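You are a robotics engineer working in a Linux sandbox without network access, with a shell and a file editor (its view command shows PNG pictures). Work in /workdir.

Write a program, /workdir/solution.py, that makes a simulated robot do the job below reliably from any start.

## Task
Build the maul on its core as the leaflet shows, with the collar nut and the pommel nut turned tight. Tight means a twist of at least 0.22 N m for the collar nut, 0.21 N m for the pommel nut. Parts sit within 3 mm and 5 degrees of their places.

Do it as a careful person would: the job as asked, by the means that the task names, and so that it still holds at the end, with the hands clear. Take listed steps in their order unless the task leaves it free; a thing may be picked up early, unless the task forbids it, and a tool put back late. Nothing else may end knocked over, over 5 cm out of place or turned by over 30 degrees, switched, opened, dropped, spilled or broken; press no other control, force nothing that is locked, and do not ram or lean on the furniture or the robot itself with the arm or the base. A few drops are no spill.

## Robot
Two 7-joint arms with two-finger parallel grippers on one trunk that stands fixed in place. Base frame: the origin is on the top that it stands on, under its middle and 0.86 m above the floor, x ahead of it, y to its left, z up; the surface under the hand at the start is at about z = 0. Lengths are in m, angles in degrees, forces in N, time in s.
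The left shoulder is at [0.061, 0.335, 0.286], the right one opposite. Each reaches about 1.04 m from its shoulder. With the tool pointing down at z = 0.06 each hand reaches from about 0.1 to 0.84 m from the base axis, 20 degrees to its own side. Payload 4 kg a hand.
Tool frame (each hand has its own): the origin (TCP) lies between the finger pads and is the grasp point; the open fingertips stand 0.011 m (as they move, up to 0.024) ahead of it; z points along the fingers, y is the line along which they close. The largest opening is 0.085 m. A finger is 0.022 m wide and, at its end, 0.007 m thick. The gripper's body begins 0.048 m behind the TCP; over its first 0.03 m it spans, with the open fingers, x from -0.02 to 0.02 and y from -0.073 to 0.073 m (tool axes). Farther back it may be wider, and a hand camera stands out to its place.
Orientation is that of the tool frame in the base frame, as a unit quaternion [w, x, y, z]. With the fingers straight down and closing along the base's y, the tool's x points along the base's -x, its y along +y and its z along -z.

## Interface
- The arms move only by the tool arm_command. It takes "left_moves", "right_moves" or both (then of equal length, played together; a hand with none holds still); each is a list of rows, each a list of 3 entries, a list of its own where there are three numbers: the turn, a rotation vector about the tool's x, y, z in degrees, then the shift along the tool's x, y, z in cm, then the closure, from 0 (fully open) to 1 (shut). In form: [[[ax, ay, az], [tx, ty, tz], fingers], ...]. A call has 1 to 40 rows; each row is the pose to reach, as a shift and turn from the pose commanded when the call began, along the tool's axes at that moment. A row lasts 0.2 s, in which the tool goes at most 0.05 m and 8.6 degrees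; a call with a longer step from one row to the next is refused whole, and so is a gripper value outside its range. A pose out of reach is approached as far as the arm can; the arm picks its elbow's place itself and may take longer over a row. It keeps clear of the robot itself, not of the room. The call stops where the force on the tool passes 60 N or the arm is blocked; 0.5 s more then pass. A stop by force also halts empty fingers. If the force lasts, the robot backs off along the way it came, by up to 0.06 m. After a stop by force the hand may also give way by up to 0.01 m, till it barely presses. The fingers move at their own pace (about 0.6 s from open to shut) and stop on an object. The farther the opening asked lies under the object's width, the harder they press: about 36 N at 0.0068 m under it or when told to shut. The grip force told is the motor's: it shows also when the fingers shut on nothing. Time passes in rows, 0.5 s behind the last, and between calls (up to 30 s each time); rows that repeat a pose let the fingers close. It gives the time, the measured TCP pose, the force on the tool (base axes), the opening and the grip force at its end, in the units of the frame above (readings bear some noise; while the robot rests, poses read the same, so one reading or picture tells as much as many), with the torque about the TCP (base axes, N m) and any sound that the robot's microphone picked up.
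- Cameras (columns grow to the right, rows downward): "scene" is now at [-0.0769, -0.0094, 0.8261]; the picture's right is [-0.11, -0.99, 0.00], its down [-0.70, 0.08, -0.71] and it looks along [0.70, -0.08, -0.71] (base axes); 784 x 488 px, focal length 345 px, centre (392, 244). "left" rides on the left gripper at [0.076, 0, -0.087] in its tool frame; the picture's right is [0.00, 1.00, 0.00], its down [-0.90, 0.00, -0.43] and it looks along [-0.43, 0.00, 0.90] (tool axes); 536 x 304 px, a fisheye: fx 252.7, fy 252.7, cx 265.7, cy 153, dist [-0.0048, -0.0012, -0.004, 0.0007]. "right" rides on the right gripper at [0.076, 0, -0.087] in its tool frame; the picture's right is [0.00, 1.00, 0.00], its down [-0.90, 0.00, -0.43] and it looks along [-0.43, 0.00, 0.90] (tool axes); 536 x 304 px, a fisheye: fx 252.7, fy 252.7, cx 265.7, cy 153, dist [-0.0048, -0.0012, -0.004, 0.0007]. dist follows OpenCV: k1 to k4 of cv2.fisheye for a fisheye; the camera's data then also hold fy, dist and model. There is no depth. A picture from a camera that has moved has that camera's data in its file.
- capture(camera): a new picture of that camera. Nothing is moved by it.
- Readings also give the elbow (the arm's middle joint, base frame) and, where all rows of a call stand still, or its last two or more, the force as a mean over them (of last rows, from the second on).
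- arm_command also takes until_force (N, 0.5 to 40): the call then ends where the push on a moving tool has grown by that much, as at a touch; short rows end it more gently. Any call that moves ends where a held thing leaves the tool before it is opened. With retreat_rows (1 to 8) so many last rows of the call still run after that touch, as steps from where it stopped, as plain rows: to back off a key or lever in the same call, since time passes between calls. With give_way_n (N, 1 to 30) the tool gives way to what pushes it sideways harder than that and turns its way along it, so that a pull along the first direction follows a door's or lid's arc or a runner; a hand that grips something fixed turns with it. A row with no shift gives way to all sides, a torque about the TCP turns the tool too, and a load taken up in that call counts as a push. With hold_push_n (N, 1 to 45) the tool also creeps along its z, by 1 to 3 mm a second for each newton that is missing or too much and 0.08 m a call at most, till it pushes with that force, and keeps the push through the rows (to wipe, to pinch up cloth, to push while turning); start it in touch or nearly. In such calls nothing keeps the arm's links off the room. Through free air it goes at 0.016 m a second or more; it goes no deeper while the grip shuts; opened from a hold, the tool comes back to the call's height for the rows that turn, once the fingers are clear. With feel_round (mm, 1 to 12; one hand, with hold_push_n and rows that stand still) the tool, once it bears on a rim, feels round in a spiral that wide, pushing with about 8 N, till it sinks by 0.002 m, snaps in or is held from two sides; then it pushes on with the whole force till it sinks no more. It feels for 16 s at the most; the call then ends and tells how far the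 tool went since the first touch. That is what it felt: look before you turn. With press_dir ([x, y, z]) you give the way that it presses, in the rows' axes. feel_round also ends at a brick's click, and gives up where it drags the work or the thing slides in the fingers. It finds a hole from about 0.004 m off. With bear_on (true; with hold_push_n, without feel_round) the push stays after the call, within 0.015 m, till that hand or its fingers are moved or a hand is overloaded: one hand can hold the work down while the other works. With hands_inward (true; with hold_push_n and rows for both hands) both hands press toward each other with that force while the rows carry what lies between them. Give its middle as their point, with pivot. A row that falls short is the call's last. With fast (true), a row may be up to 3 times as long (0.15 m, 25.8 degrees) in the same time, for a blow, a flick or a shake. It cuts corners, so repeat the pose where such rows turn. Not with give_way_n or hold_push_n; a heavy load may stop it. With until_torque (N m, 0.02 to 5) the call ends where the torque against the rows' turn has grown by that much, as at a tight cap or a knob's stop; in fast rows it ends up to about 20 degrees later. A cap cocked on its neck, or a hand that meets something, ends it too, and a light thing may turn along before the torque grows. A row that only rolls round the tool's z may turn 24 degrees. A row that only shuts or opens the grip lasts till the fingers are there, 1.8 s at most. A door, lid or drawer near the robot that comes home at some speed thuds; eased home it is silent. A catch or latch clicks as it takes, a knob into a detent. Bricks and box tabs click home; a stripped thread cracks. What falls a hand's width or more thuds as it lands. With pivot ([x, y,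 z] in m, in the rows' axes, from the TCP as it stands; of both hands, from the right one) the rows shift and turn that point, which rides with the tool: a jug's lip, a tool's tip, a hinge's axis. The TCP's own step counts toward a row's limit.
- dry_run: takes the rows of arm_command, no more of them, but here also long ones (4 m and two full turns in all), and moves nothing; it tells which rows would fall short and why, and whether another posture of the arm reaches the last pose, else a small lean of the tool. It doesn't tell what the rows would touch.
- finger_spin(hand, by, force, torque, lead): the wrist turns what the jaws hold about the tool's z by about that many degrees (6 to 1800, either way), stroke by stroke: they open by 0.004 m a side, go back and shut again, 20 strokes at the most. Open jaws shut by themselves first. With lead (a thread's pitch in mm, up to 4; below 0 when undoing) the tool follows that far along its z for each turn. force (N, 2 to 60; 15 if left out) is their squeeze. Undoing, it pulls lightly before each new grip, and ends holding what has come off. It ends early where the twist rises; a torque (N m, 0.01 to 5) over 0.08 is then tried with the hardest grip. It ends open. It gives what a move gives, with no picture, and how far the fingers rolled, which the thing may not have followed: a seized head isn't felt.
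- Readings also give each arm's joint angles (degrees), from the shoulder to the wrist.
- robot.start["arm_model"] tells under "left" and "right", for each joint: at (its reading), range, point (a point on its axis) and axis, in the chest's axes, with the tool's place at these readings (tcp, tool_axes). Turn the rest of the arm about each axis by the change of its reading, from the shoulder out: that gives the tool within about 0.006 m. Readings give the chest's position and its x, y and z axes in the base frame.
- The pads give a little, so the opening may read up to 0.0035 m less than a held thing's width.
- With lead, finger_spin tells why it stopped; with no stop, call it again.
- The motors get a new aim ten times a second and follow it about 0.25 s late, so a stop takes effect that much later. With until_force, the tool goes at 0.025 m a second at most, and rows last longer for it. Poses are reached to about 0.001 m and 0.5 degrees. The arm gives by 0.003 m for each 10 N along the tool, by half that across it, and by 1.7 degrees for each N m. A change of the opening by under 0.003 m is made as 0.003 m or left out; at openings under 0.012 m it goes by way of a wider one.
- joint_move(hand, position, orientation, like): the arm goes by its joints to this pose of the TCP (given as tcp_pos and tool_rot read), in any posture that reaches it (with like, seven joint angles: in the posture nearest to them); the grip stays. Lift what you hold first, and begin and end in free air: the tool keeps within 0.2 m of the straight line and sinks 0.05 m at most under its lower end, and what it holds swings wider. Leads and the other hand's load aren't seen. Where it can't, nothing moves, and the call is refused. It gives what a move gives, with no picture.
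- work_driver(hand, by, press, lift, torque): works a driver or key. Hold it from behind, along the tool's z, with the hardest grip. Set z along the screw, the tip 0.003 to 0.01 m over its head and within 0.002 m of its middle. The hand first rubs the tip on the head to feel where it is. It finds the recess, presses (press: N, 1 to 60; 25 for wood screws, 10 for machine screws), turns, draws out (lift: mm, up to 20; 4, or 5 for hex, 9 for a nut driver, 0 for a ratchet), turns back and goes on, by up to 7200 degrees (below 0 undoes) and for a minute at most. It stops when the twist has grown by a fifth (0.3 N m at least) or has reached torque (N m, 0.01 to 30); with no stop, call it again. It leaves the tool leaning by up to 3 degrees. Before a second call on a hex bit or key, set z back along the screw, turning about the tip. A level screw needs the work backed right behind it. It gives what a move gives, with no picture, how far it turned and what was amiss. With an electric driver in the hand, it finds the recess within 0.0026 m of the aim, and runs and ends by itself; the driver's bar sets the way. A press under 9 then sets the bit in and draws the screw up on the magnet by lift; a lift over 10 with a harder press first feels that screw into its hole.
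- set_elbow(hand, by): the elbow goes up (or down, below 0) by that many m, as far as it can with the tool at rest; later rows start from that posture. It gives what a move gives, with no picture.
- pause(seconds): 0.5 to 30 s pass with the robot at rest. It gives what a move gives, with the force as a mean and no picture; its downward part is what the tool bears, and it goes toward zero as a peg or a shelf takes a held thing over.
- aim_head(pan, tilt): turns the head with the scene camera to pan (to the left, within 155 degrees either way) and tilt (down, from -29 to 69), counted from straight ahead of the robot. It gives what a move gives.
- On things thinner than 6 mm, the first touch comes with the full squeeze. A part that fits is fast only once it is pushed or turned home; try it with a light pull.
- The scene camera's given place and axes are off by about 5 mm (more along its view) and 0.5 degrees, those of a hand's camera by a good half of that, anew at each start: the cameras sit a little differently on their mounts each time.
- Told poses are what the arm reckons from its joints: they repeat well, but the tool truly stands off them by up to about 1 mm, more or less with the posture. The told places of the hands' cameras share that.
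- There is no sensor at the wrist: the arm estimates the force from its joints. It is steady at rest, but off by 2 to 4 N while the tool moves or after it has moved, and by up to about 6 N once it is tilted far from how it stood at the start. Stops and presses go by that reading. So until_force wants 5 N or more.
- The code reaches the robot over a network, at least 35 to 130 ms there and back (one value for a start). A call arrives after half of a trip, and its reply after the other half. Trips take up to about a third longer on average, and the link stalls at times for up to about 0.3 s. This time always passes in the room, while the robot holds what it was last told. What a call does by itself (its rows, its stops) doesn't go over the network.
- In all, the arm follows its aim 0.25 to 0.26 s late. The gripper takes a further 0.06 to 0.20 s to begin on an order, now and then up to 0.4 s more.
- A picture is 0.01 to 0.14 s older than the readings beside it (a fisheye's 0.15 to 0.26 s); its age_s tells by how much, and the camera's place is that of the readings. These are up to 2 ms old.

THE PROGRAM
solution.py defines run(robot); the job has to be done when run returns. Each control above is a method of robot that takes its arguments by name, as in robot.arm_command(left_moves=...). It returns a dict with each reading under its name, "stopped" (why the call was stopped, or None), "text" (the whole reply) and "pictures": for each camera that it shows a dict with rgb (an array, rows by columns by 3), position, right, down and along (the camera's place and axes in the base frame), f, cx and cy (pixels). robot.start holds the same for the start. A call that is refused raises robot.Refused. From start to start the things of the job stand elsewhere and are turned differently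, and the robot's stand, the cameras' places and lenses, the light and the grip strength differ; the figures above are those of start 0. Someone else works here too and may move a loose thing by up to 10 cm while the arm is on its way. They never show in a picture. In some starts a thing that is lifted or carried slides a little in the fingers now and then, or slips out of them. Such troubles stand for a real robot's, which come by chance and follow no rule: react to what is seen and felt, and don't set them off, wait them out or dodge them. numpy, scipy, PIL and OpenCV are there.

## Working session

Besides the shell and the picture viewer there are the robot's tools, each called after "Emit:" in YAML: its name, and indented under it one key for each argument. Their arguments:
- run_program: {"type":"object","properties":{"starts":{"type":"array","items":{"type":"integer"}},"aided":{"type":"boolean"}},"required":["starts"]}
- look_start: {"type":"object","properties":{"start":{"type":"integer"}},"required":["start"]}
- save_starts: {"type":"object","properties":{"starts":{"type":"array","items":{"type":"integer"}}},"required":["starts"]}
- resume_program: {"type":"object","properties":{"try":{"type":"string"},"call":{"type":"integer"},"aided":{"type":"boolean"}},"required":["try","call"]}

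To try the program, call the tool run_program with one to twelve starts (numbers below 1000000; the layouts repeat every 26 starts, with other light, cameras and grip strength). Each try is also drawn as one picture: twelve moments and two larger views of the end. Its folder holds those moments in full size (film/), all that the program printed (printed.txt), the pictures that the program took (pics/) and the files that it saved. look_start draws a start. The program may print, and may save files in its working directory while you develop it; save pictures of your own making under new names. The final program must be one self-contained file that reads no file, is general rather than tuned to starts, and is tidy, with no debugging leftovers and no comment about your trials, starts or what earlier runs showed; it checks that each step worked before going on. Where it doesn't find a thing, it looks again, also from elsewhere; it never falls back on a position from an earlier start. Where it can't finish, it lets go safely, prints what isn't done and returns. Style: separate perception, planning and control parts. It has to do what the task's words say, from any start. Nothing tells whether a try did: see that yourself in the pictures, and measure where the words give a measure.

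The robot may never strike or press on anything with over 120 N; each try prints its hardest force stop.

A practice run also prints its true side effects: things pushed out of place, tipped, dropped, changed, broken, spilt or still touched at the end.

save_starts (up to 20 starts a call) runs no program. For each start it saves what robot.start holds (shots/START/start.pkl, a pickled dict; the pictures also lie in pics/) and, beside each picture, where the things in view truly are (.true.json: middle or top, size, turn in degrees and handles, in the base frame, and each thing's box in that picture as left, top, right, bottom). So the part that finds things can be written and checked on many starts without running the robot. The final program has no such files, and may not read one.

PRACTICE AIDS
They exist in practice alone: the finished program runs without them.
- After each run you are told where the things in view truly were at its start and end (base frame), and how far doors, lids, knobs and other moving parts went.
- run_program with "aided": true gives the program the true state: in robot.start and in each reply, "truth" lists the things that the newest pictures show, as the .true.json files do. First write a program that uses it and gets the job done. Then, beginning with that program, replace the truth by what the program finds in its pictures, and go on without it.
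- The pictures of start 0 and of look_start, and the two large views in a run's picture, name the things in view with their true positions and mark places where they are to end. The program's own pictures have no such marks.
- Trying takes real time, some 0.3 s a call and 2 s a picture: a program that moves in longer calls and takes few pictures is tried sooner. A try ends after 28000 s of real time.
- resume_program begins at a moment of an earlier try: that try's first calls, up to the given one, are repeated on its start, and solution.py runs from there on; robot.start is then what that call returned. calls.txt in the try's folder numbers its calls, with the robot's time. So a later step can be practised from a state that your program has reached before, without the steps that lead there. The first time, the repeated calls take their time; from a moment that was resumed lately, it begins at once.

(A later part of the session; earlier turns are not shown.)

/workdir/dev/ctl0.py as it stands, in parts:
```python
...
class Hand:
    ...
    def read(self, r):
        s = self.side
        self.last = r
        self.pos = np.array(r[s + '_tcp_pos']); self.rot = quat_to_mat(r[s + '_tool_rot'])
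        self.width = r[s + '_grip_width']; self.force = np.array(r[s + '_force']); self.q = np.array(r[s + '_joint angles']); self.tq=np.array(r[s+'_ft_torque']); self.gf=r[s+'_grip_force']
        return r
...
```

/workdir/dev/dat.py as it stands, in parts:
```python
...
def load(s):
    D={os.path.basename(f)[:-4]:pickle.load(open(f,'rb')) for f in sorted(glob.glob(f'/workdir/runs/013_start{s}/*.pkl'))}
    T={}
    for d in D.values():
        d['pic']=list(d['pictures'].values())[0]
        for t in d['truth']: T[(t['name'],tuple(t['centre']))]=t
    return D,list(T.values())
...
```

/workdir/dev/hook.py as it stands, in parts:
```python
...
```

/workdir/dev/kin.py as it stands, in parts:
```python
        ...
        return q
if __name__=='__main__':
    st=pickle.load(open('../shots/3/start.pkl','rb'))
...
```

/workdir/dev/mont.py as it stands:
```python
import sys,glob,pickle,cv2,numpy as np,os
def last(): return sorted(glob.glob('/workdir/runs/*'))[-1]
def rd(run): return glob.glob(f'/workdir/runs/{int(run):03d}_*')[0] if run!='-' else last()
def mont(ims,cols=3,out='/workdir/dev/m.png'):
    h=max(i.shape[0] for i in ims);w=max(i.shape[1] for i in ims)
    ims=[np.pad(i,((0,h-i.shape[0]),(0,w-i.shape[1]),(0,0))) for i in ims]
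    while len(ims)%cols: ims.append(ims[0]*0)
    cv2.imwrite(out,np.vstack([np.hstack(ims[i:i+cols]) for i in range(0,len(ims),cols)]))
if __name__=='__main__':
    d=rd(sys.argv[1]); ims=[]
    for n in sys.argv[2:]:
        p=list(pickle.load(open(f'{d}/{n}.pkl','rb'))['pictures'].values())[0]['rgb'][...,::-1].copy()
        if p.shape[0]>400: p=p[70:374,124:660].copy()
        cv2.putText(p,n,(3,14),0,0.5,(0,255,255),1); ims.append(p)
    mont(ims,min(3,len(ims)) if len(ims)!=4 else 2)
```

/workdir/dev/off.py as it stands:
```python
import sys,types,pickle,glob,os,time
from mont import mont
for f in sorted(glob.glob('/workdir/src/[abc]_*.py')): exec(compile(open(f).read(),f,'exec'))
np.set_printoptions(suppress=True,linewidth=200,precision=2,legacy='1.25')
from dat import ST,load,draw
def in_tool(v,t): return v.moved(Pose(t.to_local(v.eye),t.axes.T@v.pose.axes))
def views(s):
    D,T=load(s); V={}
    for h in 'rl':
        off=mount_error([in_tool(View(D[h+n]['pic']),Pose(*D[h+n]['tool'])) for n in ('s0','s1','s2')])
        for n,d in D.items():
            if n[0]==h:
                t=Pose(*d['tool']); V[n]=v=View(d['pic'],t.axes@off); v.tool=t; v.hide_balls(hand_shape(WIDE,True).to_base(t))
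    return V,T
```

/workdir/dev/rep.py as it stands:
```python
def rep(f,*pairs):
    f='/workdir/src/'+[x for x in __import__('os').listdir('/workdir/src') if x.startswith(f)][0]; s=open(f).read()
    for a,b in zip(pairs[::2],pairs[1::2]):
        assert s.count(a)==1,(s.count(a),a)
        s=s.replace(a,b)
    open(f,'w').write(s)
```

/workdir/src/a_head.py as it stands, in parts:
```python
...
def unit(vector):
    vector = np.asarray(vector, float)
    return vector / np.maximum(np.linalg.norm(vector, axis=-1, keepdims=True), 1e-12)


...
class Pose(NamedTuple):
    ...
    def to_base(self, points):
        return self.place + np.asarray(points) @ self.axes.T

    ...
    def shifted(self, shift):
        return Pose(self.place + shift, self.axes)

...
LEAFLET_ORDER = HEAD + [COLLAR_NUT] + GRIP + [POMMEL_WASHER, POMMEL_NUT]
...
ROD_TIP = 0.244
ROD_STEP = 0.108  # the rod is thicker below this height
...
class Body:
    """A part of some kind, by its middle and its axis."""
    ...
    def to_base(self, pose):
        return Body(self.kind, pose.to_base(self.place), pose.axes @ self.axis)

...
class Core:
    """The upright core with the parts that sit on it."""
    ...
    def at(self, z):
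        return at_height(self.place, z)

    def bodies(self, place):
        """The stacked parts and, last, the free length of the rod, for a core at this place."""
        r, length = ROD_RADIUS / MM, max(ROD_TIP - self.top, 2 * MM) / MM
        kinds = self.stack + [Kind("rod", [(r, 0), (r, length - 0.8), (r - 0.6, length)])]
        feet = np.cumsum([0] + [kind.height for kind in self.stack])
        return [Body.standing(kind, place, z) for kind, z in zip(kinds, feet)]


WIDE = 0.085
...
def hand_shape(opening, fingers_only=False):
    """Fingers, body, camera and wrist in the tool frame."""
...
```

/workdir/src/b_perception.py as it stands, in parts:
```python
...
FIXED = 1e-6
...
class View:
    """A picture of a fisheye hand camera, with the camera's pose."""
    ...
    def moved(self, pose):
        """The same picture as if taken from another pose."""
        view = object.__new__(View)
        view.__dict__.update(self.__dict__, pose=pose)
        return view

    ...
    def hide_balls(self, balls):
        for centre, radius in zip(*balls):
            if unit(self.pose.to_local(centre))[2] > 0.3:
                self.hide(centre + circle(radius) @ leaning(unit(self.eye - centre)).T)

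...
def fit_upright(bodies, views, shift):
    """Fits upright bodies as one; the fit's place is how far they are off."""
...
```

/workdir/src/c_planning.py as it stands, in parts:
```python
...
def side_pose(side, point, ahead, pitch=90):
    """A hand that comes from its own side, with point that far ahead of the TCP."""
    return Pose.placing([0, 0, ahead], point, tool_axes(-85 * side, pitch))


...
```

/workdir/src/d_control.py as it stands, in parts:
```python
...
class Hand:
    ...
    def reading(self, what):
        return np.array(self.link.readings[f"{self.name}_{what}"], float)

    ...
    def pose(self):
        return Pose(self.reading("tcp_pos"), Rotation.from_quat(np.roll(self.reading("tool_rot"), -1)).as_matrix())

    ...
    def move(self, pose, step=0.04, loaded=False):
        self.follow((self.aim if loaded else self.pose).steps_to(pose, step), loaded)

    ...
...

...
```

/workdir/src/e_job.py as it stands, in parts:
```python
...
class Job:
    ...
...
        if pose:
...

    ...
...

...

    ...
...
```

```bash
    def feel(self, pose, step=0.0015):
        """Creeps toward a pose and tells whether it touched something on the way."""
        return self.follow(self.pose.steps_to(pose, step), until_force=6.5)

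    def open(self, opening=WIDE):
        self.held, self.opening = None, opening
        self.follow([self.aim], loaded=True)

    def shut_on(self, kind):
        """Shuts the fingers and tells whether they stopped at that kind's width."""
        self.opening = 0.0
        self.follow([self.aim], loaded=True)
        return -0.005 < self.width - kind.width < 0.002

    def take_posture(self, posture):
        """Changes between working from above and from beside, in free air over the hand's own side."""
        goal = rest_pose(self.side, posture)
        self.link.call("joint_move", hand=self.name, position=goal.place.tolist(), like=POSTURES[posture],
                       orientation=np.roll(Rotation.from_matrix(goal.axes).as_quat(), 1).tolist())
        self.aim, self.posture = self.pose, posture
        if np.linalg.norm(self.pose.place - goal.place) > 0.02:
            raise Setback(f"the {self.name} arm didn't reach its posture")

    def raise_elbow(self):
        if self.reading("elbow")[2] < 0.36:
            self.link.call("set_elbow", hand=self.name, by=0.1)

    def picture(self):
        self.link.call("pause", seconds=0.5)
        return self.link.call("capture", camera=self.name)["pictures"][self.name]


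class TwistGauge:
    """The clockwise twist about the upright that a hand bears, by its torque and by how far it gives."""

    def __init__(self, hand):
        self.hand, self.torque, self.pose = hand, hand.reading("ft_torque")[2], hand.pose

    def twist(self):
        given = (self.pose.axes @ self.pose.turn_to(self.hand.pose))[2]
        return (self.torque - self.hand.reading("ft_torque")[2] - given / 1.7) / 2


E
cat > e_job.py <<'E'
# ======================================================================================
# The job
# ======================================================================================

TRIES = 5
SURE = 0.33  # the share of an outline that has to match
TIGHT = 0.4  # N m; leaves room above the twists asked for, as the gauge is coarse
THREAD_LENGTH = 0.010
PROBES = MM * np.array([(0, 0, 0), (0, 0, 0), (1.3, 0, 0), (-1.3, 0, 0), (0, 1.3, 0), (0, -1.3, 0)])


class Job:
    def __init__(self, robot):
        link = Link(robot)
        self.left, self.right = Hand(link, LEFT), Hand(link, RIGHT)
        self.core = Core()
        self.leaflet = None
        self.sightings = {LEFT: [], RIGHT: []}  # as each hand's camera saw them
        self.vacated = {LEFT: [], RIGHT: []}  # how the parts lay that each hand took
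        self.failed_grasps = []

    def other(self, hand):
        return self.right if hand is self.left else self.left

    def build(self):
        self.get_ready()
        for kind in HEAD + [COLLAR_NUT]:
            self.mount(self.right, kind)
        self.screw_home(self.left, COLLAR_NUT)
        for kind in GRIP:
            self.mount(self.left, kind)
        for kind in (POMMEL_WASHER, POMMEL_NUT):
            self.mount(self.right, kind)
        self.screw_home(self.right, POMMEL_NUT)

    # ---- Getting about

    def obstacles(self, hand, near=None):
        """All that a hand has to keep clear of, but for what lies at the place near."""
        other = self.other(hand)
        things = [sighting.body for sighting in self.sightings[LEFT] + self.sightings[RIGHT]]
        if self.core.place is not None:
            things += self.core.bodies(self.core.place)
        things = [body for body in things if near is None or level_distance(body.place, near) > 0.015]
        return things + [other.shape().to_base(other.pose)] + ([self.leaflet] if self.leaflet else [])

    def travel(self, hand, goal):
        hand.follow(plan_route(hand.side, hand.pose, goal, hand.shape(), self.obstacles(hand)))

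    def work_from(self, hand, posture):
        if hand.posture != posture:
            self.travel(hand, rest_pose(hand.side, hand.posture))
            hand.take_posture(posture)

    def watch(self, hand):
        """Brings a hand to where its camera sees the whole core from the side."""
        self.work_from(hand, "beside")
        goal = side_pose(hand.side, self.core.at(0.195), 0.085)
        if np.linalg.norm(hand.pose.place - goal.place) > 0.008:
            self.travel(hand, goal)
            hand.raise_elbow()

    @staticmethod
    def back_off(hand):
        hand.move(hand.pose.shifted(-0.065 * hand.pose.axes[:, 2]))

    # ---- Looking

    def view_of(self, hand, picture, pose):
        view, other = View(picture, pose.axes @ hand.mount_error), self.other(hand)
        view.hide_balls(hand_shape(hand.width, fingers_only=True).to_base(pose))
        if other.posture == "beside":
            view.hide_balls(other.shape().to_base(other.pose))
        return view

    def look(self, hand, pose=None):
        if pose:
            self.travel(hand, pose)
        return self.view_of(hand, hand.picture(), hand.pose)

    def get_ready(self):
        """Calibrates the cameras on the open fingers and finds leaflet, core and parts."""
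        hands = (self.right, self.left)
        for hand in hands:
            hand.move(hand.pose.shifted(UP * max(0.36 - hand.pose.place[2], 0)))
            hand.take_posture("above")
        for round_number in range(3):
            views = {}
            for hand in hands:
                shots = []
                for pose in plan_survey(hand.side, round_number):
                    hand.move(pose)
                    shots.append((hand.picture(), hand.pose))
                hand.move(rest_pose(hand.side, "above"))
                hand.mount_error = mount_error([View(picture).seen_from(pose) for picture, pose in shots])
                views[hand] = [self.view_of(hand, *shot) for shot in shots]
            self.leaflet = find_leaflet(views[self.left] + views[self.right])
            self.core.place = find_core(views[self.left] + views[self.right], self.core)
            if self.leaflet and self.core.place is not None:
                for hand in hands:
                    self.note_parts(hand, views[hand])
                return
        raise Setback("the core or the leaflet wasn't found")

    def note_parts(self, hand, views):
        def is_free(spot):
            return not self.leaflet.covers(spot) and level_distance(spot, self.core.place) > 0.035

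        self.sightings[hand.side] = find_loose(views, self.core.missing, is_free)

    def survey(self, hand, round_number):
        """Looks for the core and the loose parts anew."""
        views = [self.look(hand, pose) for pose in plan_survey(hand.side, round_number)]
        place = find_core(views, self.core)
        if place is not None:
            self.core.place = place
        if not hand.held:
            self.note_parts(hand, views)

    def forget(self, place):
        for sightings in self.sightings.values():
            sightings[:] = [sighting for sighting in sightings if level_distance(sighting.body.place, place) > 0.015]

    def inspect(self, hand, kind):
        """A part of this kind, confirmed and measured from close by, with the views of it."""
        sightings, examined = self.sightings[hand.side], {}
        for _ in range(4):
            sighting = likeliest(kind, sightings, self.core.missing)
            if sighting is None:
                break
            if sighting in examined:
                return sighting.bodies[kind], examined[sighting]
            spot = sighting.bodies[kind].place
            poses = plan_close_views(hand.side, spot, self.obstacles(hand))
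            poses.sort(key=lambda pose: level_distance(pose.place, hand.pose.place))
            views = [self.look(hand, pose) for pose in poses]
            self.forget(spot)
            close = Sighting(spot, self.core.missing, views)
            if close.merit < SURE:
                break
            sightings.append(close)
            examined[close] = views
            if close.merits.get(kind) == close.merit:
                return close.body, views
        raise Setback(f"no {kind.name} is where one was expected")

    def locate_tip(self, hand, heading):
        """Measures the rod's tip from just behind it, with the hand turned as it will be over it."""
        views = []
        for across in (0.02, -0.02):
            aside = about_up(heading) @ [-hand.held.kind.radius - 0.016, across * hand.side, 0]
            views.append(self.look(hand, upright_pose(hand.held, self.core.at(ROD_TIP + 0.015) + aside, heading)))
        found = fit_upright(self.core.bodies(self.core.place)[-1:], views, (0.003, 0.003, 0.0007))
        if found.share < SURE:
            raise Setback("the rod isn't where it was")
        self.core.place = self.core.at(0) + at_height(found.place, 0)

    def locate_held(self, hand, views, shift, tilt):
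        for widen in (1, 2.5):
            part = hand.held.to_base(hand.pose)
            found = fit_body(part, views, shift * widen, tilt * widen)
            if found.share > SURE:
                hand.held = Body(part.kind, found.place, found.axis).to_local(hand.pose)
                return
        raise Setback(f"the {hand.held.kind.name} can't be made out in the fingers")

    def side_view(self, watcher):
        """The watching hand's view, shifted so that it shows the rod where that is known to be."""
        self.watch(watcher)
        view = self.look(watcher)
        off = fit_upright(self.core.bodies(self.core.place)[-2:], [view], 0.0015).place
        sight = unit(self.core.at(ROD_TIP) - view.eye)
        return view.moved(view.pose.shifted(sight * (off @ sight) - off))

    def height_on_rod(self, watcher, kind):
        """How high the foot of the newest part is, or None if it isn't on the rod."""
        view = self.side_view(watcher)
        fits = [fit_body(Body.standing(kind, self.core.place, z), [view], (0.0007, 0.0007, 0.003), blurs=(1, 1, 0, 0, 0))
                for z in np.arange(self.core.top, ROD_TIP, 0.006)]
        found = max(fits, key=lambda one: one.share)
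        return found.place[2] - kind.height / 2 if found.share > SURE else None

    # ---- Picking up and putting down

    def pick(self, hand, kind):
        hand.open()
        part, views = self.inspect(hand, kind)
        for refined in (False, True):
            grasp = plan_grasp(hand.side, part, self.core, self.obstacles(hand, part.place), self.failed_grasps)
            if grasp is None:
                raise Setback(f"the {kind.name} can't be reached")
            self.travel(hand, grasp.pose.shifted(part.axis * (kind.height + (0.006 if refined else 0.025))))
            if not refined:
                view = self.look(hand)
                if fit_body(part, [view], 0.0015, 3).share < SURE:
                    raise Setback(f"the {kind.name} has moved")
                part = Body(kind, *fit_body(part, views + [view], 0.001, 5)[:2])
                hand.opening = grasp.opening
        hand.open(grasp.opening)
        self.failed_grasps.append(grasp.pose)
        beyond = 0.002 if kind.wall < 0.008 else 0.0
        if hand.feel(grasp.pose.shifted(-part.axis * beyond)):
            rise = fingertip(kind.width) - fingertip(grasp.opening) + 0.0005
            hand.move(hand.pose.shifted(UP * rise))
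        gripped = hand.shut_on(kind)
        if gripped:
            hand.held = part.to_local(hand.pose)
            hand.held.place[1] = 0
        else:
            hand.open(grasp.opening)
        self.forget(part.place)
        self.vacated[hand.side].append(part)
        hand.move(pulled_in(hand.side, hand.pose.shifted(UP * 0.06)), step=0.015)
        if not gripped:
            raise Setback(f"the fingers missed the {kind.name}")
        self.locate_held(hand, [self.look(hand)], 0.002, 5)

    def put_down(self, hand):
        """Sets the held part on the flattest of the places that parts were taken from."""
        spot = min(self.vacated[hand.side], key=lambda body: body.place[0] / 10 - body.axis[2]).place
        pose = upright_pose(hand.held, at_height(spot, -0.002), heading_to(hand.side, spot))
        opening = hand.held.kind.width + 0.014
        self.travel(hand, pose.shifted(UP * 0.05))
        hand.feel(pose, step=0.002)
        hand.open(opening)
        hand.move(pulled_in(hand.side, pose.shifted(UP * 0.07)))

    # ---- Putting parts on the rod

    def mount(self, hand, kind):
        """Fetches a part and puts it on the rod, where a nut is left resting on its thread."""
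        helper = self.other(hand)
        self.work_from(hand, "above")
        self.watch(helper)
        self.failed_grasps = []
        for attempt in range(TRIES):
            try:
                if attempt:
                    if hand.held:
                        self.put_down(hand)
                    hand.open()
                    self.travel(helper, rest_pose(helper.side, helper.posture))
                    self.survey(hand, attempt - 1)
                self.pick(hand, kind)
                self.thread_on(hand, helper)
                self.bring_down(helper, kind)
                return
            except Setback as setback:
                print(f"{kind.name}: {setback}")
        raise Setback(f"the {kind.name} couldn't be put on")

    def thread_on(self, hand, helper):
        """Lines the held part up with the rod, feels it onto the tip and lets go."""
        kind, core = hand.held.kind, self.core
        for probe in PROBES:
            heading = mounting_heading(hand.side, hand.held, core)
            if heading is None or abs(hand.held.axis[1]) > 0.3:
                raise Setback("it lies too askew in the fingers")
            self.locate_tip(hand, heading)
            hand.move(upright_pose(hand.held, core.at(ROD_TIP + 0.012), heading))
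            self.locate_held(hand, [self.side_view(helper), self.look(hand)], 0.0015, 4)
            tip = upright_pose(hand.held, core.at(ROD_TIP) + probe, heading)
            if core.top < ROD_STEP:
                helper.opening = 0.023
                helper.move(side_pose(helper.side, core.at(0.185), 0.015), step=0.02)
            hand.settle(tip.shifted(UP * 0.003))
            hand.feel(tip.shifted(-UP * 0.009), step=0.001)
            if hand.pose.place[2] < tip.place[2] - 0.004 or kind is POMMEL_NUT:
                break
            hand.move(tip.shifted(UP * 0.015))
        else:
            raise Setback("it doesn't go onto the rod")
        if kind is POMMEL_NUT:
            self.start_nut(hand)
        else:
            depth = 0.03 if core.top < ROD_STEP else min(0.05, ROD_TIP - core.top - 0.003)
            hand.feel(tip.shifted(-UP * depth), step=0.004)
        hand.open(kind.width + 0.012)
        hand.move(tip.shifted(UP * (kind.height + 0.005 if kind is POMMEL_NUT else 0.015)))
        self.back_off(hand)

    def start_nut(self, hand):
        """Turns a nut that rests on the rod's tip into its thread, pressing lightly."""
        start = hand.pose
        sweep, _ = plan_sweep(hand.side, start, self.core.place, hand.shape(), self.obstacles(hand, self.core.place))
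        hand.follow(self.arc(start.shifted(-UP * 0.002), 0, sweep), until_torque=0.3)

    def arc(self, pose, first, last, step=8.0):
        angles = np.linspace(first, last, math.ceil(abs(last - first) / step) + 1)
        return [orbit(pose, self.core.place, angle) for angle in angles]

    def ease_over_step(self, helper, kind):
        """Lowers a part on the helper's fingers; a shrinking circle centres it so that it passes the step."""
        core = self.core
        above = side_pose(helper.side, core.at(max(ROD_STEP - 0.007, core.top + PAD_HALF + 0.002)), 0.015)
        helper.move(above, step=0.015)
        helper.follow([above.shifted(about_up(60 * n) @ [0.004 * (1 - n / 30), 0, 0]) for n in range(31)])
        below = side_pose(helper.side, core.at(max(ROD_STEP - 0.02, core.top + PAD_HALF - 0.001)), 0.015)
        helper.move(below, step=0.003, loaded=True)
        opening, obstacles = kind.width + 0.012, self.obstacles(helper, core.place)
        for z in np.arange(core.top + 0.02, 0.08, 0.01):
            lowest = side_pose(helper.side, core.at(z), 0.015, pitch=78)
            if clearance(hand_shape(opening), [lowest], obstacles) > 0.004:
                helper.move(lowest, step=0.012)
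                break
        helper.open(opening)
        helper.move(side_pose(helper.side, core.at(0.125), 0.06))
        helper.opening = WIDE

    def bring_down(self, helper, kind):
        """Sees to it that the part that was let go on the rod lies on the stack, or a nut on its thread."""
        if self.core.top < ROD_STEP:
            self.ease_over_step(helper, kind)
        foot = self.height_on_rod(helper, kind)
        if foot is None:
            raise Setback("it isn't on the rod")
        if kind in (COLLAR_NUT, POMMEL_NUT):
            return
        if foot > self.core.top + 0.006:
            raise RuntimeError("hangs")
        self.core.stack.append(kind)

    # ---- Screwing

    def hold_stack(self, hand):
        self.watch(hand)
        hand.open()
        hold = side_pose(hand.side, self.core.at(0.065), 0.004, pitch=70)
        hand.move(hold.shifted(-0.06 * hold.axes[:, 2]))
        hand.settle(hold)
        if not hand.shut_on(RAWHIDE):
            raise Setback("the head can't be held")

    def screw_home(self, hand, kind):
        """Runs a nut down stroke by stroke and turns it tight, while the other hand holds the head."""
        core, holder = self.core, self.other(hand)
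        opening = kind.width + 0.009
        self.hold_stack(holder)
        if kind is COLLAR_NUT:
            local, height, axes = [0, 0, 0.015], core.top + 0.017, tool_axes(-75 * hand.side, 60)
        else:
            local, height, axes = [-0.003, 0, 0.019], core.top + 0.011, tool_axes(heading_to(hand.side, core.place), 30)
        hand.open(opening)
        pose = Pose.placing(local, core.at(height), axes)
        views = [self.look(hand, pose.shifted(axes @ [0, across, -0.04])) for across in (-0.025, 0.025)]
        found = fit_body(Body.standing(kind, core.place, core.top + THREAD_LENGTH), views, (0.001, 0.001, 0.002))
        if found.share > SURE:
            core.place = at_height(found.place, 0)
        pose = Pose.placing(local, core.at(height), axes)
        last, first = plan_sweep(hand.side, pose, core.place, hand.shape(), self.obstacles(hand, core.place))
        hand.move(pose.shifted(-0.035 * axes[:, 2]))
        hand.settle(pose)
        gauge, angle, turned = TwistGauge(holder), 0, 0
        while turned < 4500:
            hand.follow(self.arc(pose, angle, first), loaded=True)
            hand.raise_elbow()
            if np.linalg.norm(hand.pose.place - hand.aim.place) > 0.0008:
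                hand.move(orbit(pose, core.place, first))
            if not hand.shut_on(kind):
                raise Setback(f"the fingers missed the {kind.name}")
            stiff = hand.follow(self.arc(pose.shifted(-UP * 0.0015), first, last), loaded=True, until_torque=0.3)
            angle = (axes @ pose.turn_to(hand.pose))[2]
            while stiff and gauge.twist() < TIGHT and angle > last + 4:
                angle -= 4
                hand.move(orbit(hand.aim, core.place, -4), loaded=True)
            twist = gauge.twist()
            hand.open(opening)
            turned += first - angle
            if twist >= TIGHT:
                core.stack.append(kind)
                break
        self.back_off(hand)
        holder.open()
        self.back_off(holder)
        if core.stack[-1] is not kind:
            raise Setback(f"the {kind.name} doesn't get tight")

    def withdraw(self):
        """Lets go of everything and takes the hands clear."""
        for hand in (self.right, self.left):
            if hand.held:
                self.put_down(hand)
            elif hand.opening == 0:
                hand.open()
                self.back_off(hand)
            if hand.posture:
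                self.travel(hand, rest_pose(hand.side, hand.posture))


def run(robot):
    job = Job(robot)
    try:
        job.build()
        print("The maul is built and both nuts are tight.")
    except Setback as setback:
        print(f"Stopped: {setback}. Not done: {', '.join(kind.name for kind in job.core.missing)}.")
    try:
        job.withdraw()
    except Setback as setback:
        print(f"The hands couldn't be taken clear: {setback}.")
E
python3 - <<'E'
import sys; sys.path.insert(0,'../dev')
from rep import rep
rep('b','''    def hide(self, points):''','''    def seen_from(self, frame):
        return self.moved(Pose(frame.to_local(self.eye), frame.axes.T @ self.pose.axes))

    def hide(self, points):''')
E
cat > ../dev/hook.py <<'E'


# ---------------- DEV HOOKS
import pickle, time, base64, traceback, sys, zlib
np.set_printoptions(suppress=True, linewidth=220, precision=2)
_L = open('log.txt', 'w')
class _S: n = 0; truth = []; job = None; pic = 0; t = 0; all = {}
def log(*a): print(f'[{_S.n} {_S.t:.0f}]', *a, file=_L, flush=True)
_print = print
def _true(place, name=None):
    c = [t for t in _S.truth if name is None or t['name'] == name]
    return min(c, key=lambda t: np.linalg.norm(t['centre'] - place), default=None)
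def _cmp(b):
    t = _true(b.place, b.kind.name); tl = math.degrees(math.acos(min(1, b.axis[2])))
    return f"{b.kind.name} {b.place*1e3} tilt {tl:.1f}" + (f" ERR {(b.place - t['centre'])*1e3} ttilt {t['tilt']}" if t else '')
_call = Link.call
def call(self, control, **k):
    r = _call(self, control, **k); _S.n += 1; _S.t = self.readings['time']
    if r.get('truth'): _S.truth = r['truth']
    ex = [l for l in r['text'].split('\n') if not l.startswith(('time', 'left_', 'right_', 'chest', 'head p', 'left joints', 'right joints'))]
    if ex and control not in ('capture', 'pause'): log('   *', control, [x for x in k if 'moves' in x or 'until' in x], ' | '.join(ex).replace("the force on the tool changed by as much as was asked; the commanded pose now lies on the row's line, as far along as the tool got", 'TOUCH')[:200])
    return r
Link.call = call
def wrap(owner, name, after=None, before=None):
    f = getattr(owner, name) if owner else globals()[name]
    def g(*a, **k):
        if before: before(*a, **k)
        r = f(*a, **k)
        if after: after(r, *a, **k)
        return r
    setattr(owner, name, g) if owner else globals().__setitem__(name, g)
def _view(v, job, hand, picture, pose):
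    _S.pic += 1; v.id = _S.pic
    who = [f.name for f in traceback.extract_stack() if f.name not in ('g', 'look', '_view', '<listcomp>')][-2:]
    o = job.other(hand)
    d = dict(pic=picture, tool=tuple(pose), mount=hand.mount_error, width=hand.width, truth=_S.truth, who=who, side=hand.side, clear=np.packbits(v.clear > 0), n=_S.n,
             other=(tuple(o.pose), o.width, o.posture), core=job.core.place, stack=len(job.core.stack), held=[h.held and (h.held.kind.name, h.held.place, h.held.axis) for h in (hand, o)])
    pickle.dump(d, open(f'v{_S.pic:03d}.pkl', 'wb'))
wrap(Job, 'view_of', _view)
def _fit(r, body, views, *a, **k):
    who = sys._getframe(2).f_code.co_name
    if who in ('pick', 'locate_held', 'screw_home', 'locate_nut'): log(' ', who, [getattr(v, 'id', 0) for v in views], f'{r.share:.2f}', _cmp(Body(body.kind, r.place, r.axis)), 'moved', (r.place - body.place) * 1e3)
wrap(None, 'fit_body', _fit)
def _fu(r, bodies, views, *a):
    who = sys._getframe(2).f_code.co_name; t = _true(np.zeros(3), 'maul core')
    if who in ('locate_tip', 'side_view'): log(' ', who, [getattr(v, 'id', 0) for v in views], f'{r.share:.2f}', r.place * 1e3, 'ERR', t and (bodies[-1].place + r.place - t['centre'])[:2] * 1e3, t and t['tilt'])
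wrap(None, 'fit_upright', _fu)
def _pg(r, side, part, *a):
    if r:
        h = part.to_local(r.pose); log('  grasp pitch', round(math.degrees(math.atan2(h.axis[0], -h.axis[2]))), 'head', round(math.degrees(math.atan2(r.pose.axes[1, 0], r.pose.axes[0, 0]))), 'foot', h.foot * 1e3)
wrap(None, 'plan_grasp', _pg)
wrap(Job, 'inspect', lambda r, *a: log('  inspect', [v.id for v in r[1]], _cmp(r[0])))
wrap(Hand, 'feel', lambda r, h, pose, **k: log('  feel', h.name, r, 'off', (h.pose.place - pose.place) * 1e3, 'F', h.reading('force'), h.held and _cmp(h.held.to_base(h.pose))))
wrap(Hand, 'shut_on', lambda r, h, kind: log('  shut', h.name, r, h.width, h.reading('grip_force'), 'q', h.reading('joint angles').round()))
def _hr(r, job, w, kind):
    t = _true(job.core.at(job.core.top + 0.03), kind.name); log('  height', r and round(r * 1e3, 1), 'seat', round(job.core.top * 1e3), 'true', t and (t['foot_top_z'], t['tilt'], (t['centre'] - job.core.place)[:2] * 1e3), 'elbow', w.reading('elbow'))
wrap(Job, 'height_on_rod', _hr)
def _tw(r, g):
    j = _S.job; o = j.other(g.hand); n = _true(j.core.at(.2), j.core.missing[0].name); c = _true(j.core.at(.2), 'maul core')
    log(f"  twist {r:.2f} T {g.torque - g.hand.reading('ft_torque')[2]:.2f} give {-(g.pose.axes @ g.pose.turn_to(g.hand.pose))[2]:.2f} turner T {o.reading('ft_torque')[2]:.2f} give {(o.aim.axes @ o.aim.turn_to(o.pose))[2]:.2f} w {o.width}", o.reading('force'), n and c and f"rel {(n['yaw'] - c['yaw']) % 360} core {c['yaw']} {c['tilt']} z {n['foot_top_z'][0]} {n['tilt']}")
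wrap(TwistGauge, 'twist', _tw)
_KINDS = {k.name: k for k in LEAFLET_ORDER + [CORE_BASE]}
def _pb(b): return (b.kind.name, b.place, b.axis)
def _ub(t): return Body(_KINDS[t[0]], t[1], t[2])
def _state(job):
    return dict(n=_S.n, core=job.core.place, stack=len(job.core.stack), leaflet=(tuple(job.leaflet.foot), job.leaflet.half_width),
        hands=[(h.opening, h.posture, h.mount_error) for h in (job.left, job.right)], vacated={s: [_pb(b) for b in v] for s, v in job.vacated.items()},
        sight={s: [([_pb(b) for b in x.bodies.values()], {k.name: m for k, m in x.merits.items()}) for x in v] for s, v in job.sightings.items()})
def _restore(job, d):
    job.core.place = d['core']; job.core.stack = [CORE_BASE] + LEAFLET_ORDER[:d['stack'] - 1]; job.leaflet = Leaflet(Pose(*d['leaflet'][0]), d['leaflet'][1]); _S.n = d['n']
    for h, x in zip((job.left, job.right), d['hands']): h.opening, h.posture, h.mount_error = x
    job.vacated = {s: [_ub(b) for b in v] for s, v in d['vacated'].items()}
    for s, v in d['sight'].items():
        for bodies, merits in v:
            x = Sighting(None, [], []); x.bodies = {_KINDS[b[0]]: _ub(b) for b in bodies}; x.merits = {_KINDS[k]: m for k, m in merits.items()}; x.merit = max(merits.values()); job.sightings[s].append(x)
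_S.step = 0
def stepper(name):
    f = getattr(Job, name)
    def g(job, *a):
        _S.job = job; _S.step += 1
        if RESUME and _S.step < RESUME['step']: return
        if RESUME and _S.step == RESUME['step']: _restore(job, RESUME)
        if _S.step > STOP: raise Setback('dev stop')
        if _S.step > 1: pickle.dump(dict(_state(job), step=_S.step), open(f'state{_S.step:02d}.pkl', 'wb'))
        log('STEP', _S.step, name, a and a[1].name, time.strftime('%H:%M:%S'))
        return f(job, *a)
    setattr(Job, name, g)
for _n in ('get_ready', 'mount', 'screw_home'): stepper(_n)
def print(*a, **k):
    _print(*a, **k)
    if not k: log('PRINT', *a)
_run = run
def run(robot):
    try: _run(robot)
    except Exception: log('CRASH', traceback.format_exc()); _print('CRASH')
    log('END', time.strftime('%H:%M:%S'))
E
cat > ../dev/mk.py <<'E'
"""mk.py [final | STOP [try step]]"""
import sys,glob,pickle,base64
s=''.join(open(f).read() for f in sorted(glob.glob('/workdir/src/[a-e]_*.py')))
a=sys.argv[1:]
if a[:1]!=['final']:
    s+=open('/workdir/dev/hook.py').read()+f"STOP={a[0] if a else 99}\nRESUME=None\n"
    if len(a)>2:
        b=open(f'/workdir/runs/{a[1]}/state{int(a[2]):02d}.pkl','rb').read(); print('resume at call',pickle.loads(b)['n'])
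        s+=f"RESUME=pickle.loads(base64.b64decode({base64.b64encode(b)!r}))\n"
    if len(a) in (2,4): s+=open(a[-1]).read()
compile(s,'s','exec'); open('/workdir/solution.py','w').write(s)
E
cd ../dev && python3 mk.py 3 && cat > t17.py <<'E'
from off import *
import re
for blk in open('lst.txt').read().split('== ')[1:]:
    B=[];core=Core()
    K={k.name:k for k in LEAFLET_ORDER}
    for l in blk.split('\n')[1:]:
        m=re.match(r'\s+([a-z ]+) (\[.*?\]) (\[.*?\]) (\S+) (\S+)',l)
        if not m: continue
        c=np.array(eval(m[2]))
        if 'core' in m[1]: core.place=c
        elif m[1] in K: B.append((Body(K[m[1]],c,UP),float(m[5])))
    out=[]
    for side in (LEFT,RIGHT):
        P=[(b,t) for b,t in B if (b.kind in GRIP)==(side==LEFT)]
        mid=(np.max([b.place for b,t in P],0)+np.min([b.place for b,t in P],0))/2
        for b,t in P:
            d=b.place-mid; d=np.eye(3)[np.argmax(abs(d[:2]))]*np.sign(d[np.argmax(abs(d[:2]))]); b.axis=UP*math.cos(math.radians(t))+d*math.sin(math.radians(t))
        for b,t in P:
            fixed=core.bodies(core.place)+[Leaflet(Pose(core.at(0)-[.15,0,0],np.eye(3)),.25),hand_shape(WIDE).to_base(side_pose(-side,core.at(.195),.085))]
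            obs=[o for o,_ in B if o is not b]+fixed
            g=plan_grasp(side,b,core,obs); v=plan_close_views(side,b.place,obs+[b])
            sep=level_distance(*[p.to_base([.076,0,-.087]) for p in v]) if v else 0
            if g is None: out.append(f'NONE {b.kind.name} {b.place} {b.axis} core {core.place}'); continue
            h=b.to_local(g.pose); p=math.degrees(math.atan2(h.axis[0],-h.axis[2])); ov=b.kind.wall-(h.foot[2]-fingertip(b.kind.width))/-h.axis[2]
            if p>36 or ov<0.0022 or sep<0.1: out.append(f'{b.kind.name} t{t:.0f} p{p:.0f} ov{ov*1e3:.1f} sep{sep:.2f}')
    print(blk.split()[0],out)
E
time python3 t17.py
```

```text
0 ['blue grip ring t21 p40 ov8.6 sep0.20']
1 ['pommel washer t25 p15 ov1.3 sep0.21']
2 []
3 ['pommel washer t25 p45 ov4.4 sep0.20']
4 ['pink grip ring t23 p40 ov9.4 sep0.20', 'red grip ring t26 p35 ov4.6 sep0.10', 'yellow grip ring t32 p50 ov8.7 sep0.15']
5 []
6 ['yellow grip ring t25 p45 ov8.6 sep0.20', 'pommel washer t21 p40 ov2.8 sep0.20']
7 ['blue grip ring t28 p40 ov11.0 sep0.20']
8 ['red grip ring t30 p50 ov10.0 sep0.20', 'collar nut t17 p10 ov8.1 sep0.10']
9 ['blue grip ring t16 p15 ov7.7 sep0.06']
10 ['pink grip ring t0 p10 ov8.7 sep0.06', 'pommel washer t28 p45 ov5.1 sep0.20', 'rawhide ring t12 p10 ov22.3 sep0.06']
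11 ['pink grip ring t0 p10 ov8.7 sep0.09', 'red grip ring t31 p40 ov11.0 sep0.20']
12 ['pink grip ring t25 p40 ov8.2 sep0.20', 'pommel washer t22 p40 ov3.1 sep0.18']
13 ['green grip ring t26 p40 ov11.0 sep0.21']
14 ['red grip ring t32 p40 ov9.2 sep0.20']
15 ['red grip ring t28 p10 ov11.6 sep0.09', 'head washer t15 p10 ov5.6 sep0.09']
16 ['pink grip ring t17 p40 ov11.6 sep0.20', 'pommel washer t20 p15 ov5.0 sep0.10']
17 []
18 []
19 []
20 ['yellow grip ring t26 p50 ov7.5 sep0.20']
21 []
22 ['green grip ring t20 p15 ov11.1 sep0.09']
23 []
24 []
25 ['red grip ring t33 p45 ov8.9 sep0.20']
real	1m0.844s
user	1m0.451s
sys	0m0.103s
```

Emit:
run_program:
  starts: [3]
  aided: true

```text
start 3: the program ran to its end; ended at 255 s after 166 calls; force stops 0; side effects: none; picture: runs/014_start3/film.png
truly, at the start (base frame, m): maul core middle [0.637, -0.045, 0.122], turned 70.0 degrees; rawhide ring middle [0.762, -0.331, 0.021], turned 102.0 degrees; rawhide ring middle [0.773, -0.242, 0.021], turned -34.0 degrees; rawhide ring middle [0.742, -0.143, 0.021], turned -170.0 degrees; head washer middle [0.684, -0.372, 0.011], turned -81.0 degrees; yellow grip ring middle [0.772, 0.132, 0.014], turned 138.0 degrees; red grip ring middle [0.721, 0.083, 0.014], turned -60.0 degrees; blue grip ring middle [0.778, 0.257, 0.014], turned 87.0 degrees; green grip ring middle [0.619, 0.097, 0.014], turned -132.0 degrees; pink grip ring middle [0.678, 0.169, 0.014], turned -50.0 degrees; green grip ring middle [0.588, 0.181, 0.014], turned -89.0 degrees; blue grip ring middle [0.766, 0.028, 0.013], turned -97.0 degrees; red grip ring middle [0.714, 0.244, 0.014], turned 178.0 degrees; yellow grip ring middle [0.622, 0.284, 0.014], turned -1.0 degrees; pommel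 washer middle [0.626, -0.135, 0.009], turned -124.0 degrees; collar nut middle [0.636, -0.277, 0.02], turned 1.0 degrees
truly, at the end (base frame, m): maul core middle [0.638, -0.044, 0.122], turned 69.0 degrees; rawhide ring middle [0.637, -0.043, 0.023], turned -176.0 degrees; rawhide ring middle [0.638, -0.043, 0.049], turned 38.0 degrees; rawhide ring middle [0.742, -0.143, 0.021], turned -170.0 degrees; head washer middle [0.684, -0.372, 0.011], turned -81.0 degrees; yellow grip ring middle [0.772, 0.132, 0.014], turned 138.0 degrees; red grip ring middle [0.721, 0.083, 0.014], turned -60.0 degrees; blue grip ring middle [0.778, 0.257, 0.014], turned 87.0 degrees; green grip ring middle [0.619, 0.097, 0.014], turned -132.0 degrees; pink grip ring middle [0.678, 0.169, 0.014], turned -50.0 degrees; green grip ring middle [0.588, 0.181, 0.014], turned -89.0 degrees; blue grip ring middle [0.766, 0.028, 0.013], turned -97.0 degrees; red grip ring middle [0.714, 0.244, 0.014], turned 178.0 degrees; yellow grip ring middle [0.622, 0.284, 0.014], turned -1.0 degrees; pommel washer middle [0.626, -0.135, 0.009], turned -124.0 degrees; collar nut middle [0.636, -0.277, 0.02], turned 1.0 degrees
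rawhide ring: it isn't on the rod
rawhide ring: no rawhide ring is where one was expected
rawhide ring: no rawhide ring is where one was expected
rawhide ring: no rawhide ring is where one was expected
rawhide ring: no rawhide ring is where one was expected
Stopped: the rawhide ring couldn't be put on. Not done: rawhide ring, rawhide ring, head washer, collar nut, yellow grip ring, red grip ring, blue grip ring, green grip ring, pink grip ring, green grip ring, blue grip ring, red grip ring, yellow grip ring, pommel washer, pommel nut.
```

```bash
cd /workdir && cut -c1-200 runs/014_start3/log.txt | head -40; cat > dev/lv.py <<'E'
from off import *
KINDS={k.name:k for k in LEAFLET_ORDER}
def lv(run,n):
    d=pickle.load(open(f'/workdir/runs/{run}/v{n:03d}.pkl' if isinstance(n,int) else n,'rb')); t=Pose(*d['tool'])
    v=View(d['pic'],t.axes@d['mount']); v.hide_balls(hand_shape(d['width'],True).to_base(t)) 
    v.clear=np.unpackbits(d['clear']).reshape(v.clear.shape).astype(np.float32); v.d=d; v.tool=t
    v.core=Core(); v.core.place=d['core']; v.core.stack+=LEAFLET_ORDER[:d['stack']-1]
    v.held=[h and Body(KINDS[h[0]],h[1],h[2]).to_base(p) for h,p in zip(d['held'],(t,Pose(*d['other'][0])))]
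    return v
if __name__=='__main__':
    ims=[]; run=sys.argv[1]
    for a in sys.argv[2:]:
        if '_' in a: run=a; continue
        v=lv(run,int(a)); p=v.rgb[...,::-1].copy(); p[cv2.morphologyEx(v.clear,cv2.MORPH_GRADIENT,np.ones((2,2)))>0]=(255,0,255)
        cv2.putText(p,f"{run} {a} {v.d['who'][-1]}",(3,14),0,0.5,(0,255,255),1); ims.append(p)
    mont(ims,min(3,len(ims)) if len(ims)!=4 else 2)
E
cd dev; python3 lv.py 014_start3 11 12 13 14 15 24
```

```text
[0 0] STEP 1 get_ready () 03:06:44
[24 40] STEP 2 mount rawhide ring 03:07:18
[34 68]   inspect [7, 8] rawhide ring [ 762.34 -331.23   21.71] tilt 1.2 ERR [ 0.34 -0.23  0.71] ttilt 0
[34 68]   grasp pitch 15 head 0 foot [-4.63 -0.   23.97]
[37 71]   pick [9] 0.87 rawhide ring [ 762.38 -331.25   22.98] tilt 1.4 ERR [ 0.38 -0.25  1.98] ttilt 0 moved [ 0.04 -0.02  1.27]
[37 71]   pick [7, 8, 9] 0.79 rawhide ring [ 762.18 -331.35   21.94] tilt 1.3 ERR [ 0.18 -0.35  0.94] ttilt 0 moved [-0.16 -0.11  0.22]
[37 71]   grasp pitch 15 head 0 foot [-4.54  0.   23.65]
[40 79]   feel right False off [ 0.46  0.12 -0.07] F [-0.2 -2.8 -3.1] None
[41 80]   shut right True 0.0544 39.0 q [  5.  59.  10.  64. -10.  43.   6.]
[44 83]   locate_held [10] 0.66 rawhide ring [ 762.3  -330.72   81.47] tilt 1.8 ERR [ 0.3  -0.72  0.47] ttilt 1 moved [ 0.61  0.2  -0.06]
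[50 89]   locate_tip [11, 12] 0.62 [-0.79 -1.63  0.24] ERR [ 0.39 -0.64] 0
[53 91]   side_view [13] 0.56 [ 0.76 -0.25 -0.23] ERR [ 1.15 -0.88] 0
[55 93]   locate_held [13, 14] 0.47 rawhide ring [637.56 -45.91 269.23] tilt 1.4 ERR [0.56 0.09 1.23] ttilt 1 moved [-0.04  0.28  0.72]
[59 100]   feel right False off [ 0.09 -0.43  0.39] F [-0.4 -0.2 -4.1] rawhide ring [637.46 -46.05 248.39] tilt 0.1 ERR [ 0.46 -0.05  1.39] ttilt 0
[60 102]   feel right False off [-0.61  0.67 -0.31] F [-0.3 -1.9 -2.9] rawhide ring [636.86 -45.01 226.68] tilt 0.5 ERR [ 0.86 -0.01  0.68] ttilt 1
[72 121]   side_view [15] 0.40 [ 1.55 -2.67 -0.73] ERR [ 0.94 -4.31] 0
[72 121]   height 7.5 seat 10 true ([0.01, 0.036], 0, array([-0.39,  1.64])) elbow [0.43 0.45 0.44]
[72 121] STEP 3 mount rawhide ring 03:08:39
[79 130]   inspect [16, 17] rawhide ring [ 774.1  -241.83   21.6 ] tilt 1.4 ERR [1.1  0.17 0.6 ] ttilt 0
[79 130]   grasp pitch 15 head 10 foot [-4.65  0.   24.06]
[82 133]   pick [18] 0.80 rawhide ring [ 773.95 -241.89   22.1 ] tilt 0.4 ERR [0.95 0.11 1.1 ] ttilt 0 moved [-0.15 -0.06  0.5 ]
[82 133]   pick [16, 17, 18] 0.76 rawhide ring [ 773.93 -241.88   21.72] tilt 0.7 ERR [0.93 0.12 0.72] ttilt 0 moved [-0.16 -0.05  0.12]
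[82 133]   grasp pitch 15 head 10 foot [-4.53  0.   23.59]
[85 141]   feel right False off [-0.31  0.   -0.46] F [-0.8 -1.2 -0.9] None
[86 143]   shut right True 0.0544 39.2 q [ 6. 60. -1. 60.  0. 44.  3.]
[89 145]   locate_held [19] 0.63 rawhide ring [ 774.64 -241.48   82.34] tilt 0.6 ERR [ 0.64 -0.48  1.34] ttilt 0 moved [0.86 0.22 0.62]
[95 151]   locate_tip [20, 21] 0.54 [0.41 1.05 0.02] ERR [-0.2  -0.59] 0
[98 154]   side_view [22] 0.49 [ 0.69  0.97 -0.75] ERR [0.49 0.38] 0
[100 155]   locate_held [22, 23] 0.47 rawhide ring [636.82 -43.99 268.94] tilt 1.3 ERR [0.82 0.01 0.94] ttilt 1 moved [-0.17  0.22  0.07]
[103 161]   feel right False off [ 0.26  0.16 -0.02] F [-3.2 -3.  -2.7] rawhide ring [638.05 -44.41 247.98] tilt 0.1 ERR [ 1.05 -0.41  0.98] ttilt 1
[104 163]   feel right False off [-0.44 -0.54 -0.92] F [-1.2 -2.9 -2.8] rawhide ring [637.4  -45.18 226.07] tilt 0.3 ERR [ 0.4  -0.18  1.07] ttilt 1
[116 182]   side_view [24] 0.34 [ 0.89 -2.77 -0.65] ERR [ 0.69 -3.36] 0
[116 182]   height None seat 36 true ([0.036, 0.062], 0, array([0.2 , 1.59])) elbow [0.43 0.45 0.44]
[116 182] PRINT rawhide ring: it isn't on the rod
[128 202] PRINT rawhide ring: no rawhide ring is where one was expected
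[140 218] PRINT rawhide ring: no rawhide ring is where one was expected
[152 234] PRINT rawhide ring: no rawhide ring is where one was expected
[164 252] PRINT rawhide ring: no rawhide ring is where one was expected
[164 252] PRINT Stopped: the rawhide ring couldn't be put on. Not done: rawhide ring, rawhide ring, head washer, collar nut, yellow grip ring, red grip ring, blue grip ring, green grip ring, pink grip
[166 254] END 03:10:37
```

View /workdir/dev/m.png

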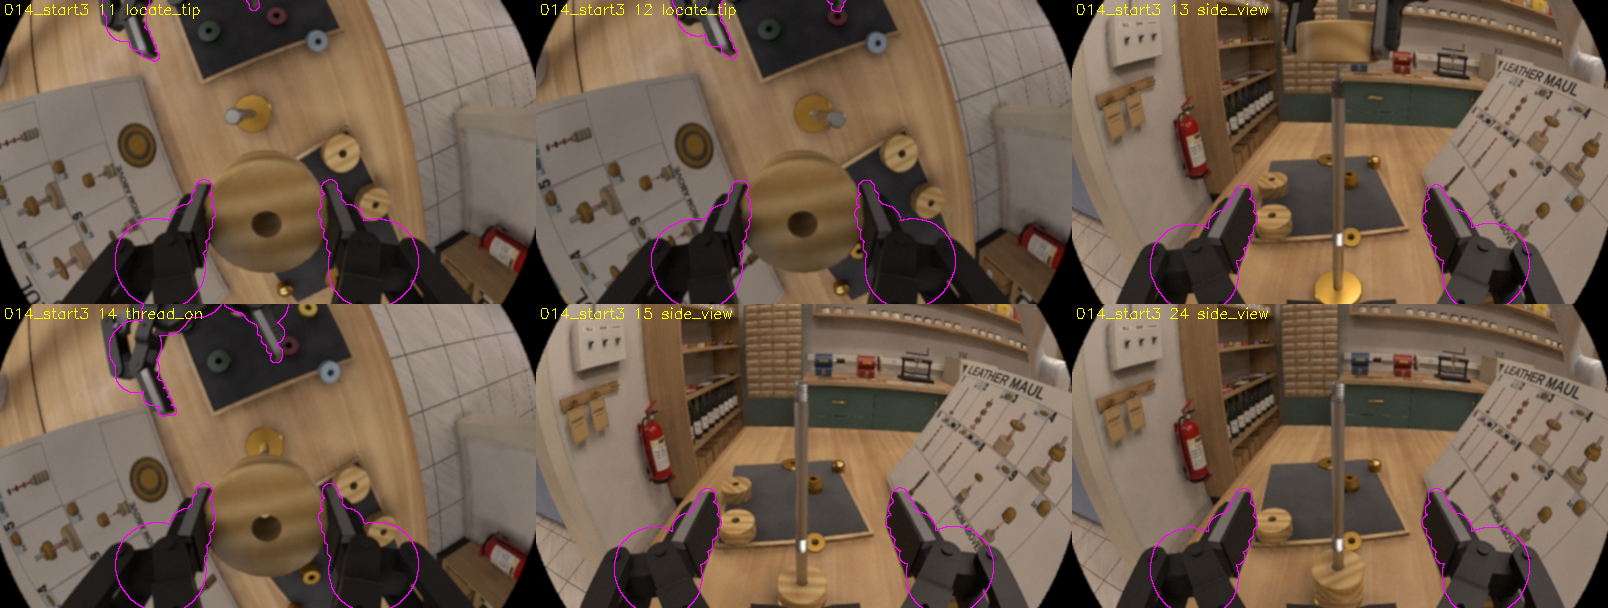

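```bash
cd /workdir/dev && python3 - <<'E'
from rep import rep
rep('e','''        off = fit_upright(self.core.bodies(self.core.place)[-2:], [view], 0.0015).place
        sight = unit(self.core.at(ROD_TIP) - view.eye)
        return view.moved(view.pose.shifted(sight * (off @ sight) - off))
''','''        upper = self.core.bodies(self.core.place)[-2 if self.core.top > 0.19 else -1:]
        return view.moved(view.pose.shifted(-fit_upright(upper, [view], (0.0015, FIXED, 0.0007)).place))
''',
'''    def height_on_rod(self, watcher, kind):
        """How high the foot of the newest part is, or None if it isn't on the rod."""
        view = self.side_view(watcher)
''','''    def height_on_rod(self, view, kind):
        """How high the foot of the newest part is, or None if it isn't on the rod."""
''',
'''if found.share > SURE else None

    # ---- Picking''','''if found.share > 0.1 else None

    # ---- Picking''',
'''        helper.move(side_pose(helper.side, core.at(0.125), 0.06))
        helper.opening = WIDE
''','''        helper.move(side_pose(helper.side, core.at(0.115), 0.06, pitch=82))
        helper.open()
''',
'''            self.ease_over_step(helper, kind)
        foot = self.height_on_rod(helper, kind)
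''','''            self.ease_over_step(helper, kind)
        foot = self.height_on_rod(self.look(helper) if self.core.top < ROD_STEP else self.side_view(helper), kind)
''','raise RuntimeError("hangs")','print("hangs")')
s=open('hook.py').read()
s=s.replace(", 'elbow', w.reading('elbow'))",", 'view', w.id, 'shares', np.array(_S.sh[:2]+[max(_S.sh[2:],default=0)])); _S.sh=[]").replace("class _S: n = 0;","class _S: sh = []; n = 0;")
s=s.replace("    if who in ('pick',","    if who == 'height_on_rod': _S.sh.append(r.share)\n    if who in ('pick',")
open('hook.py','w').write(s)
E
python3 mk.py
```

```text
(no output)
```

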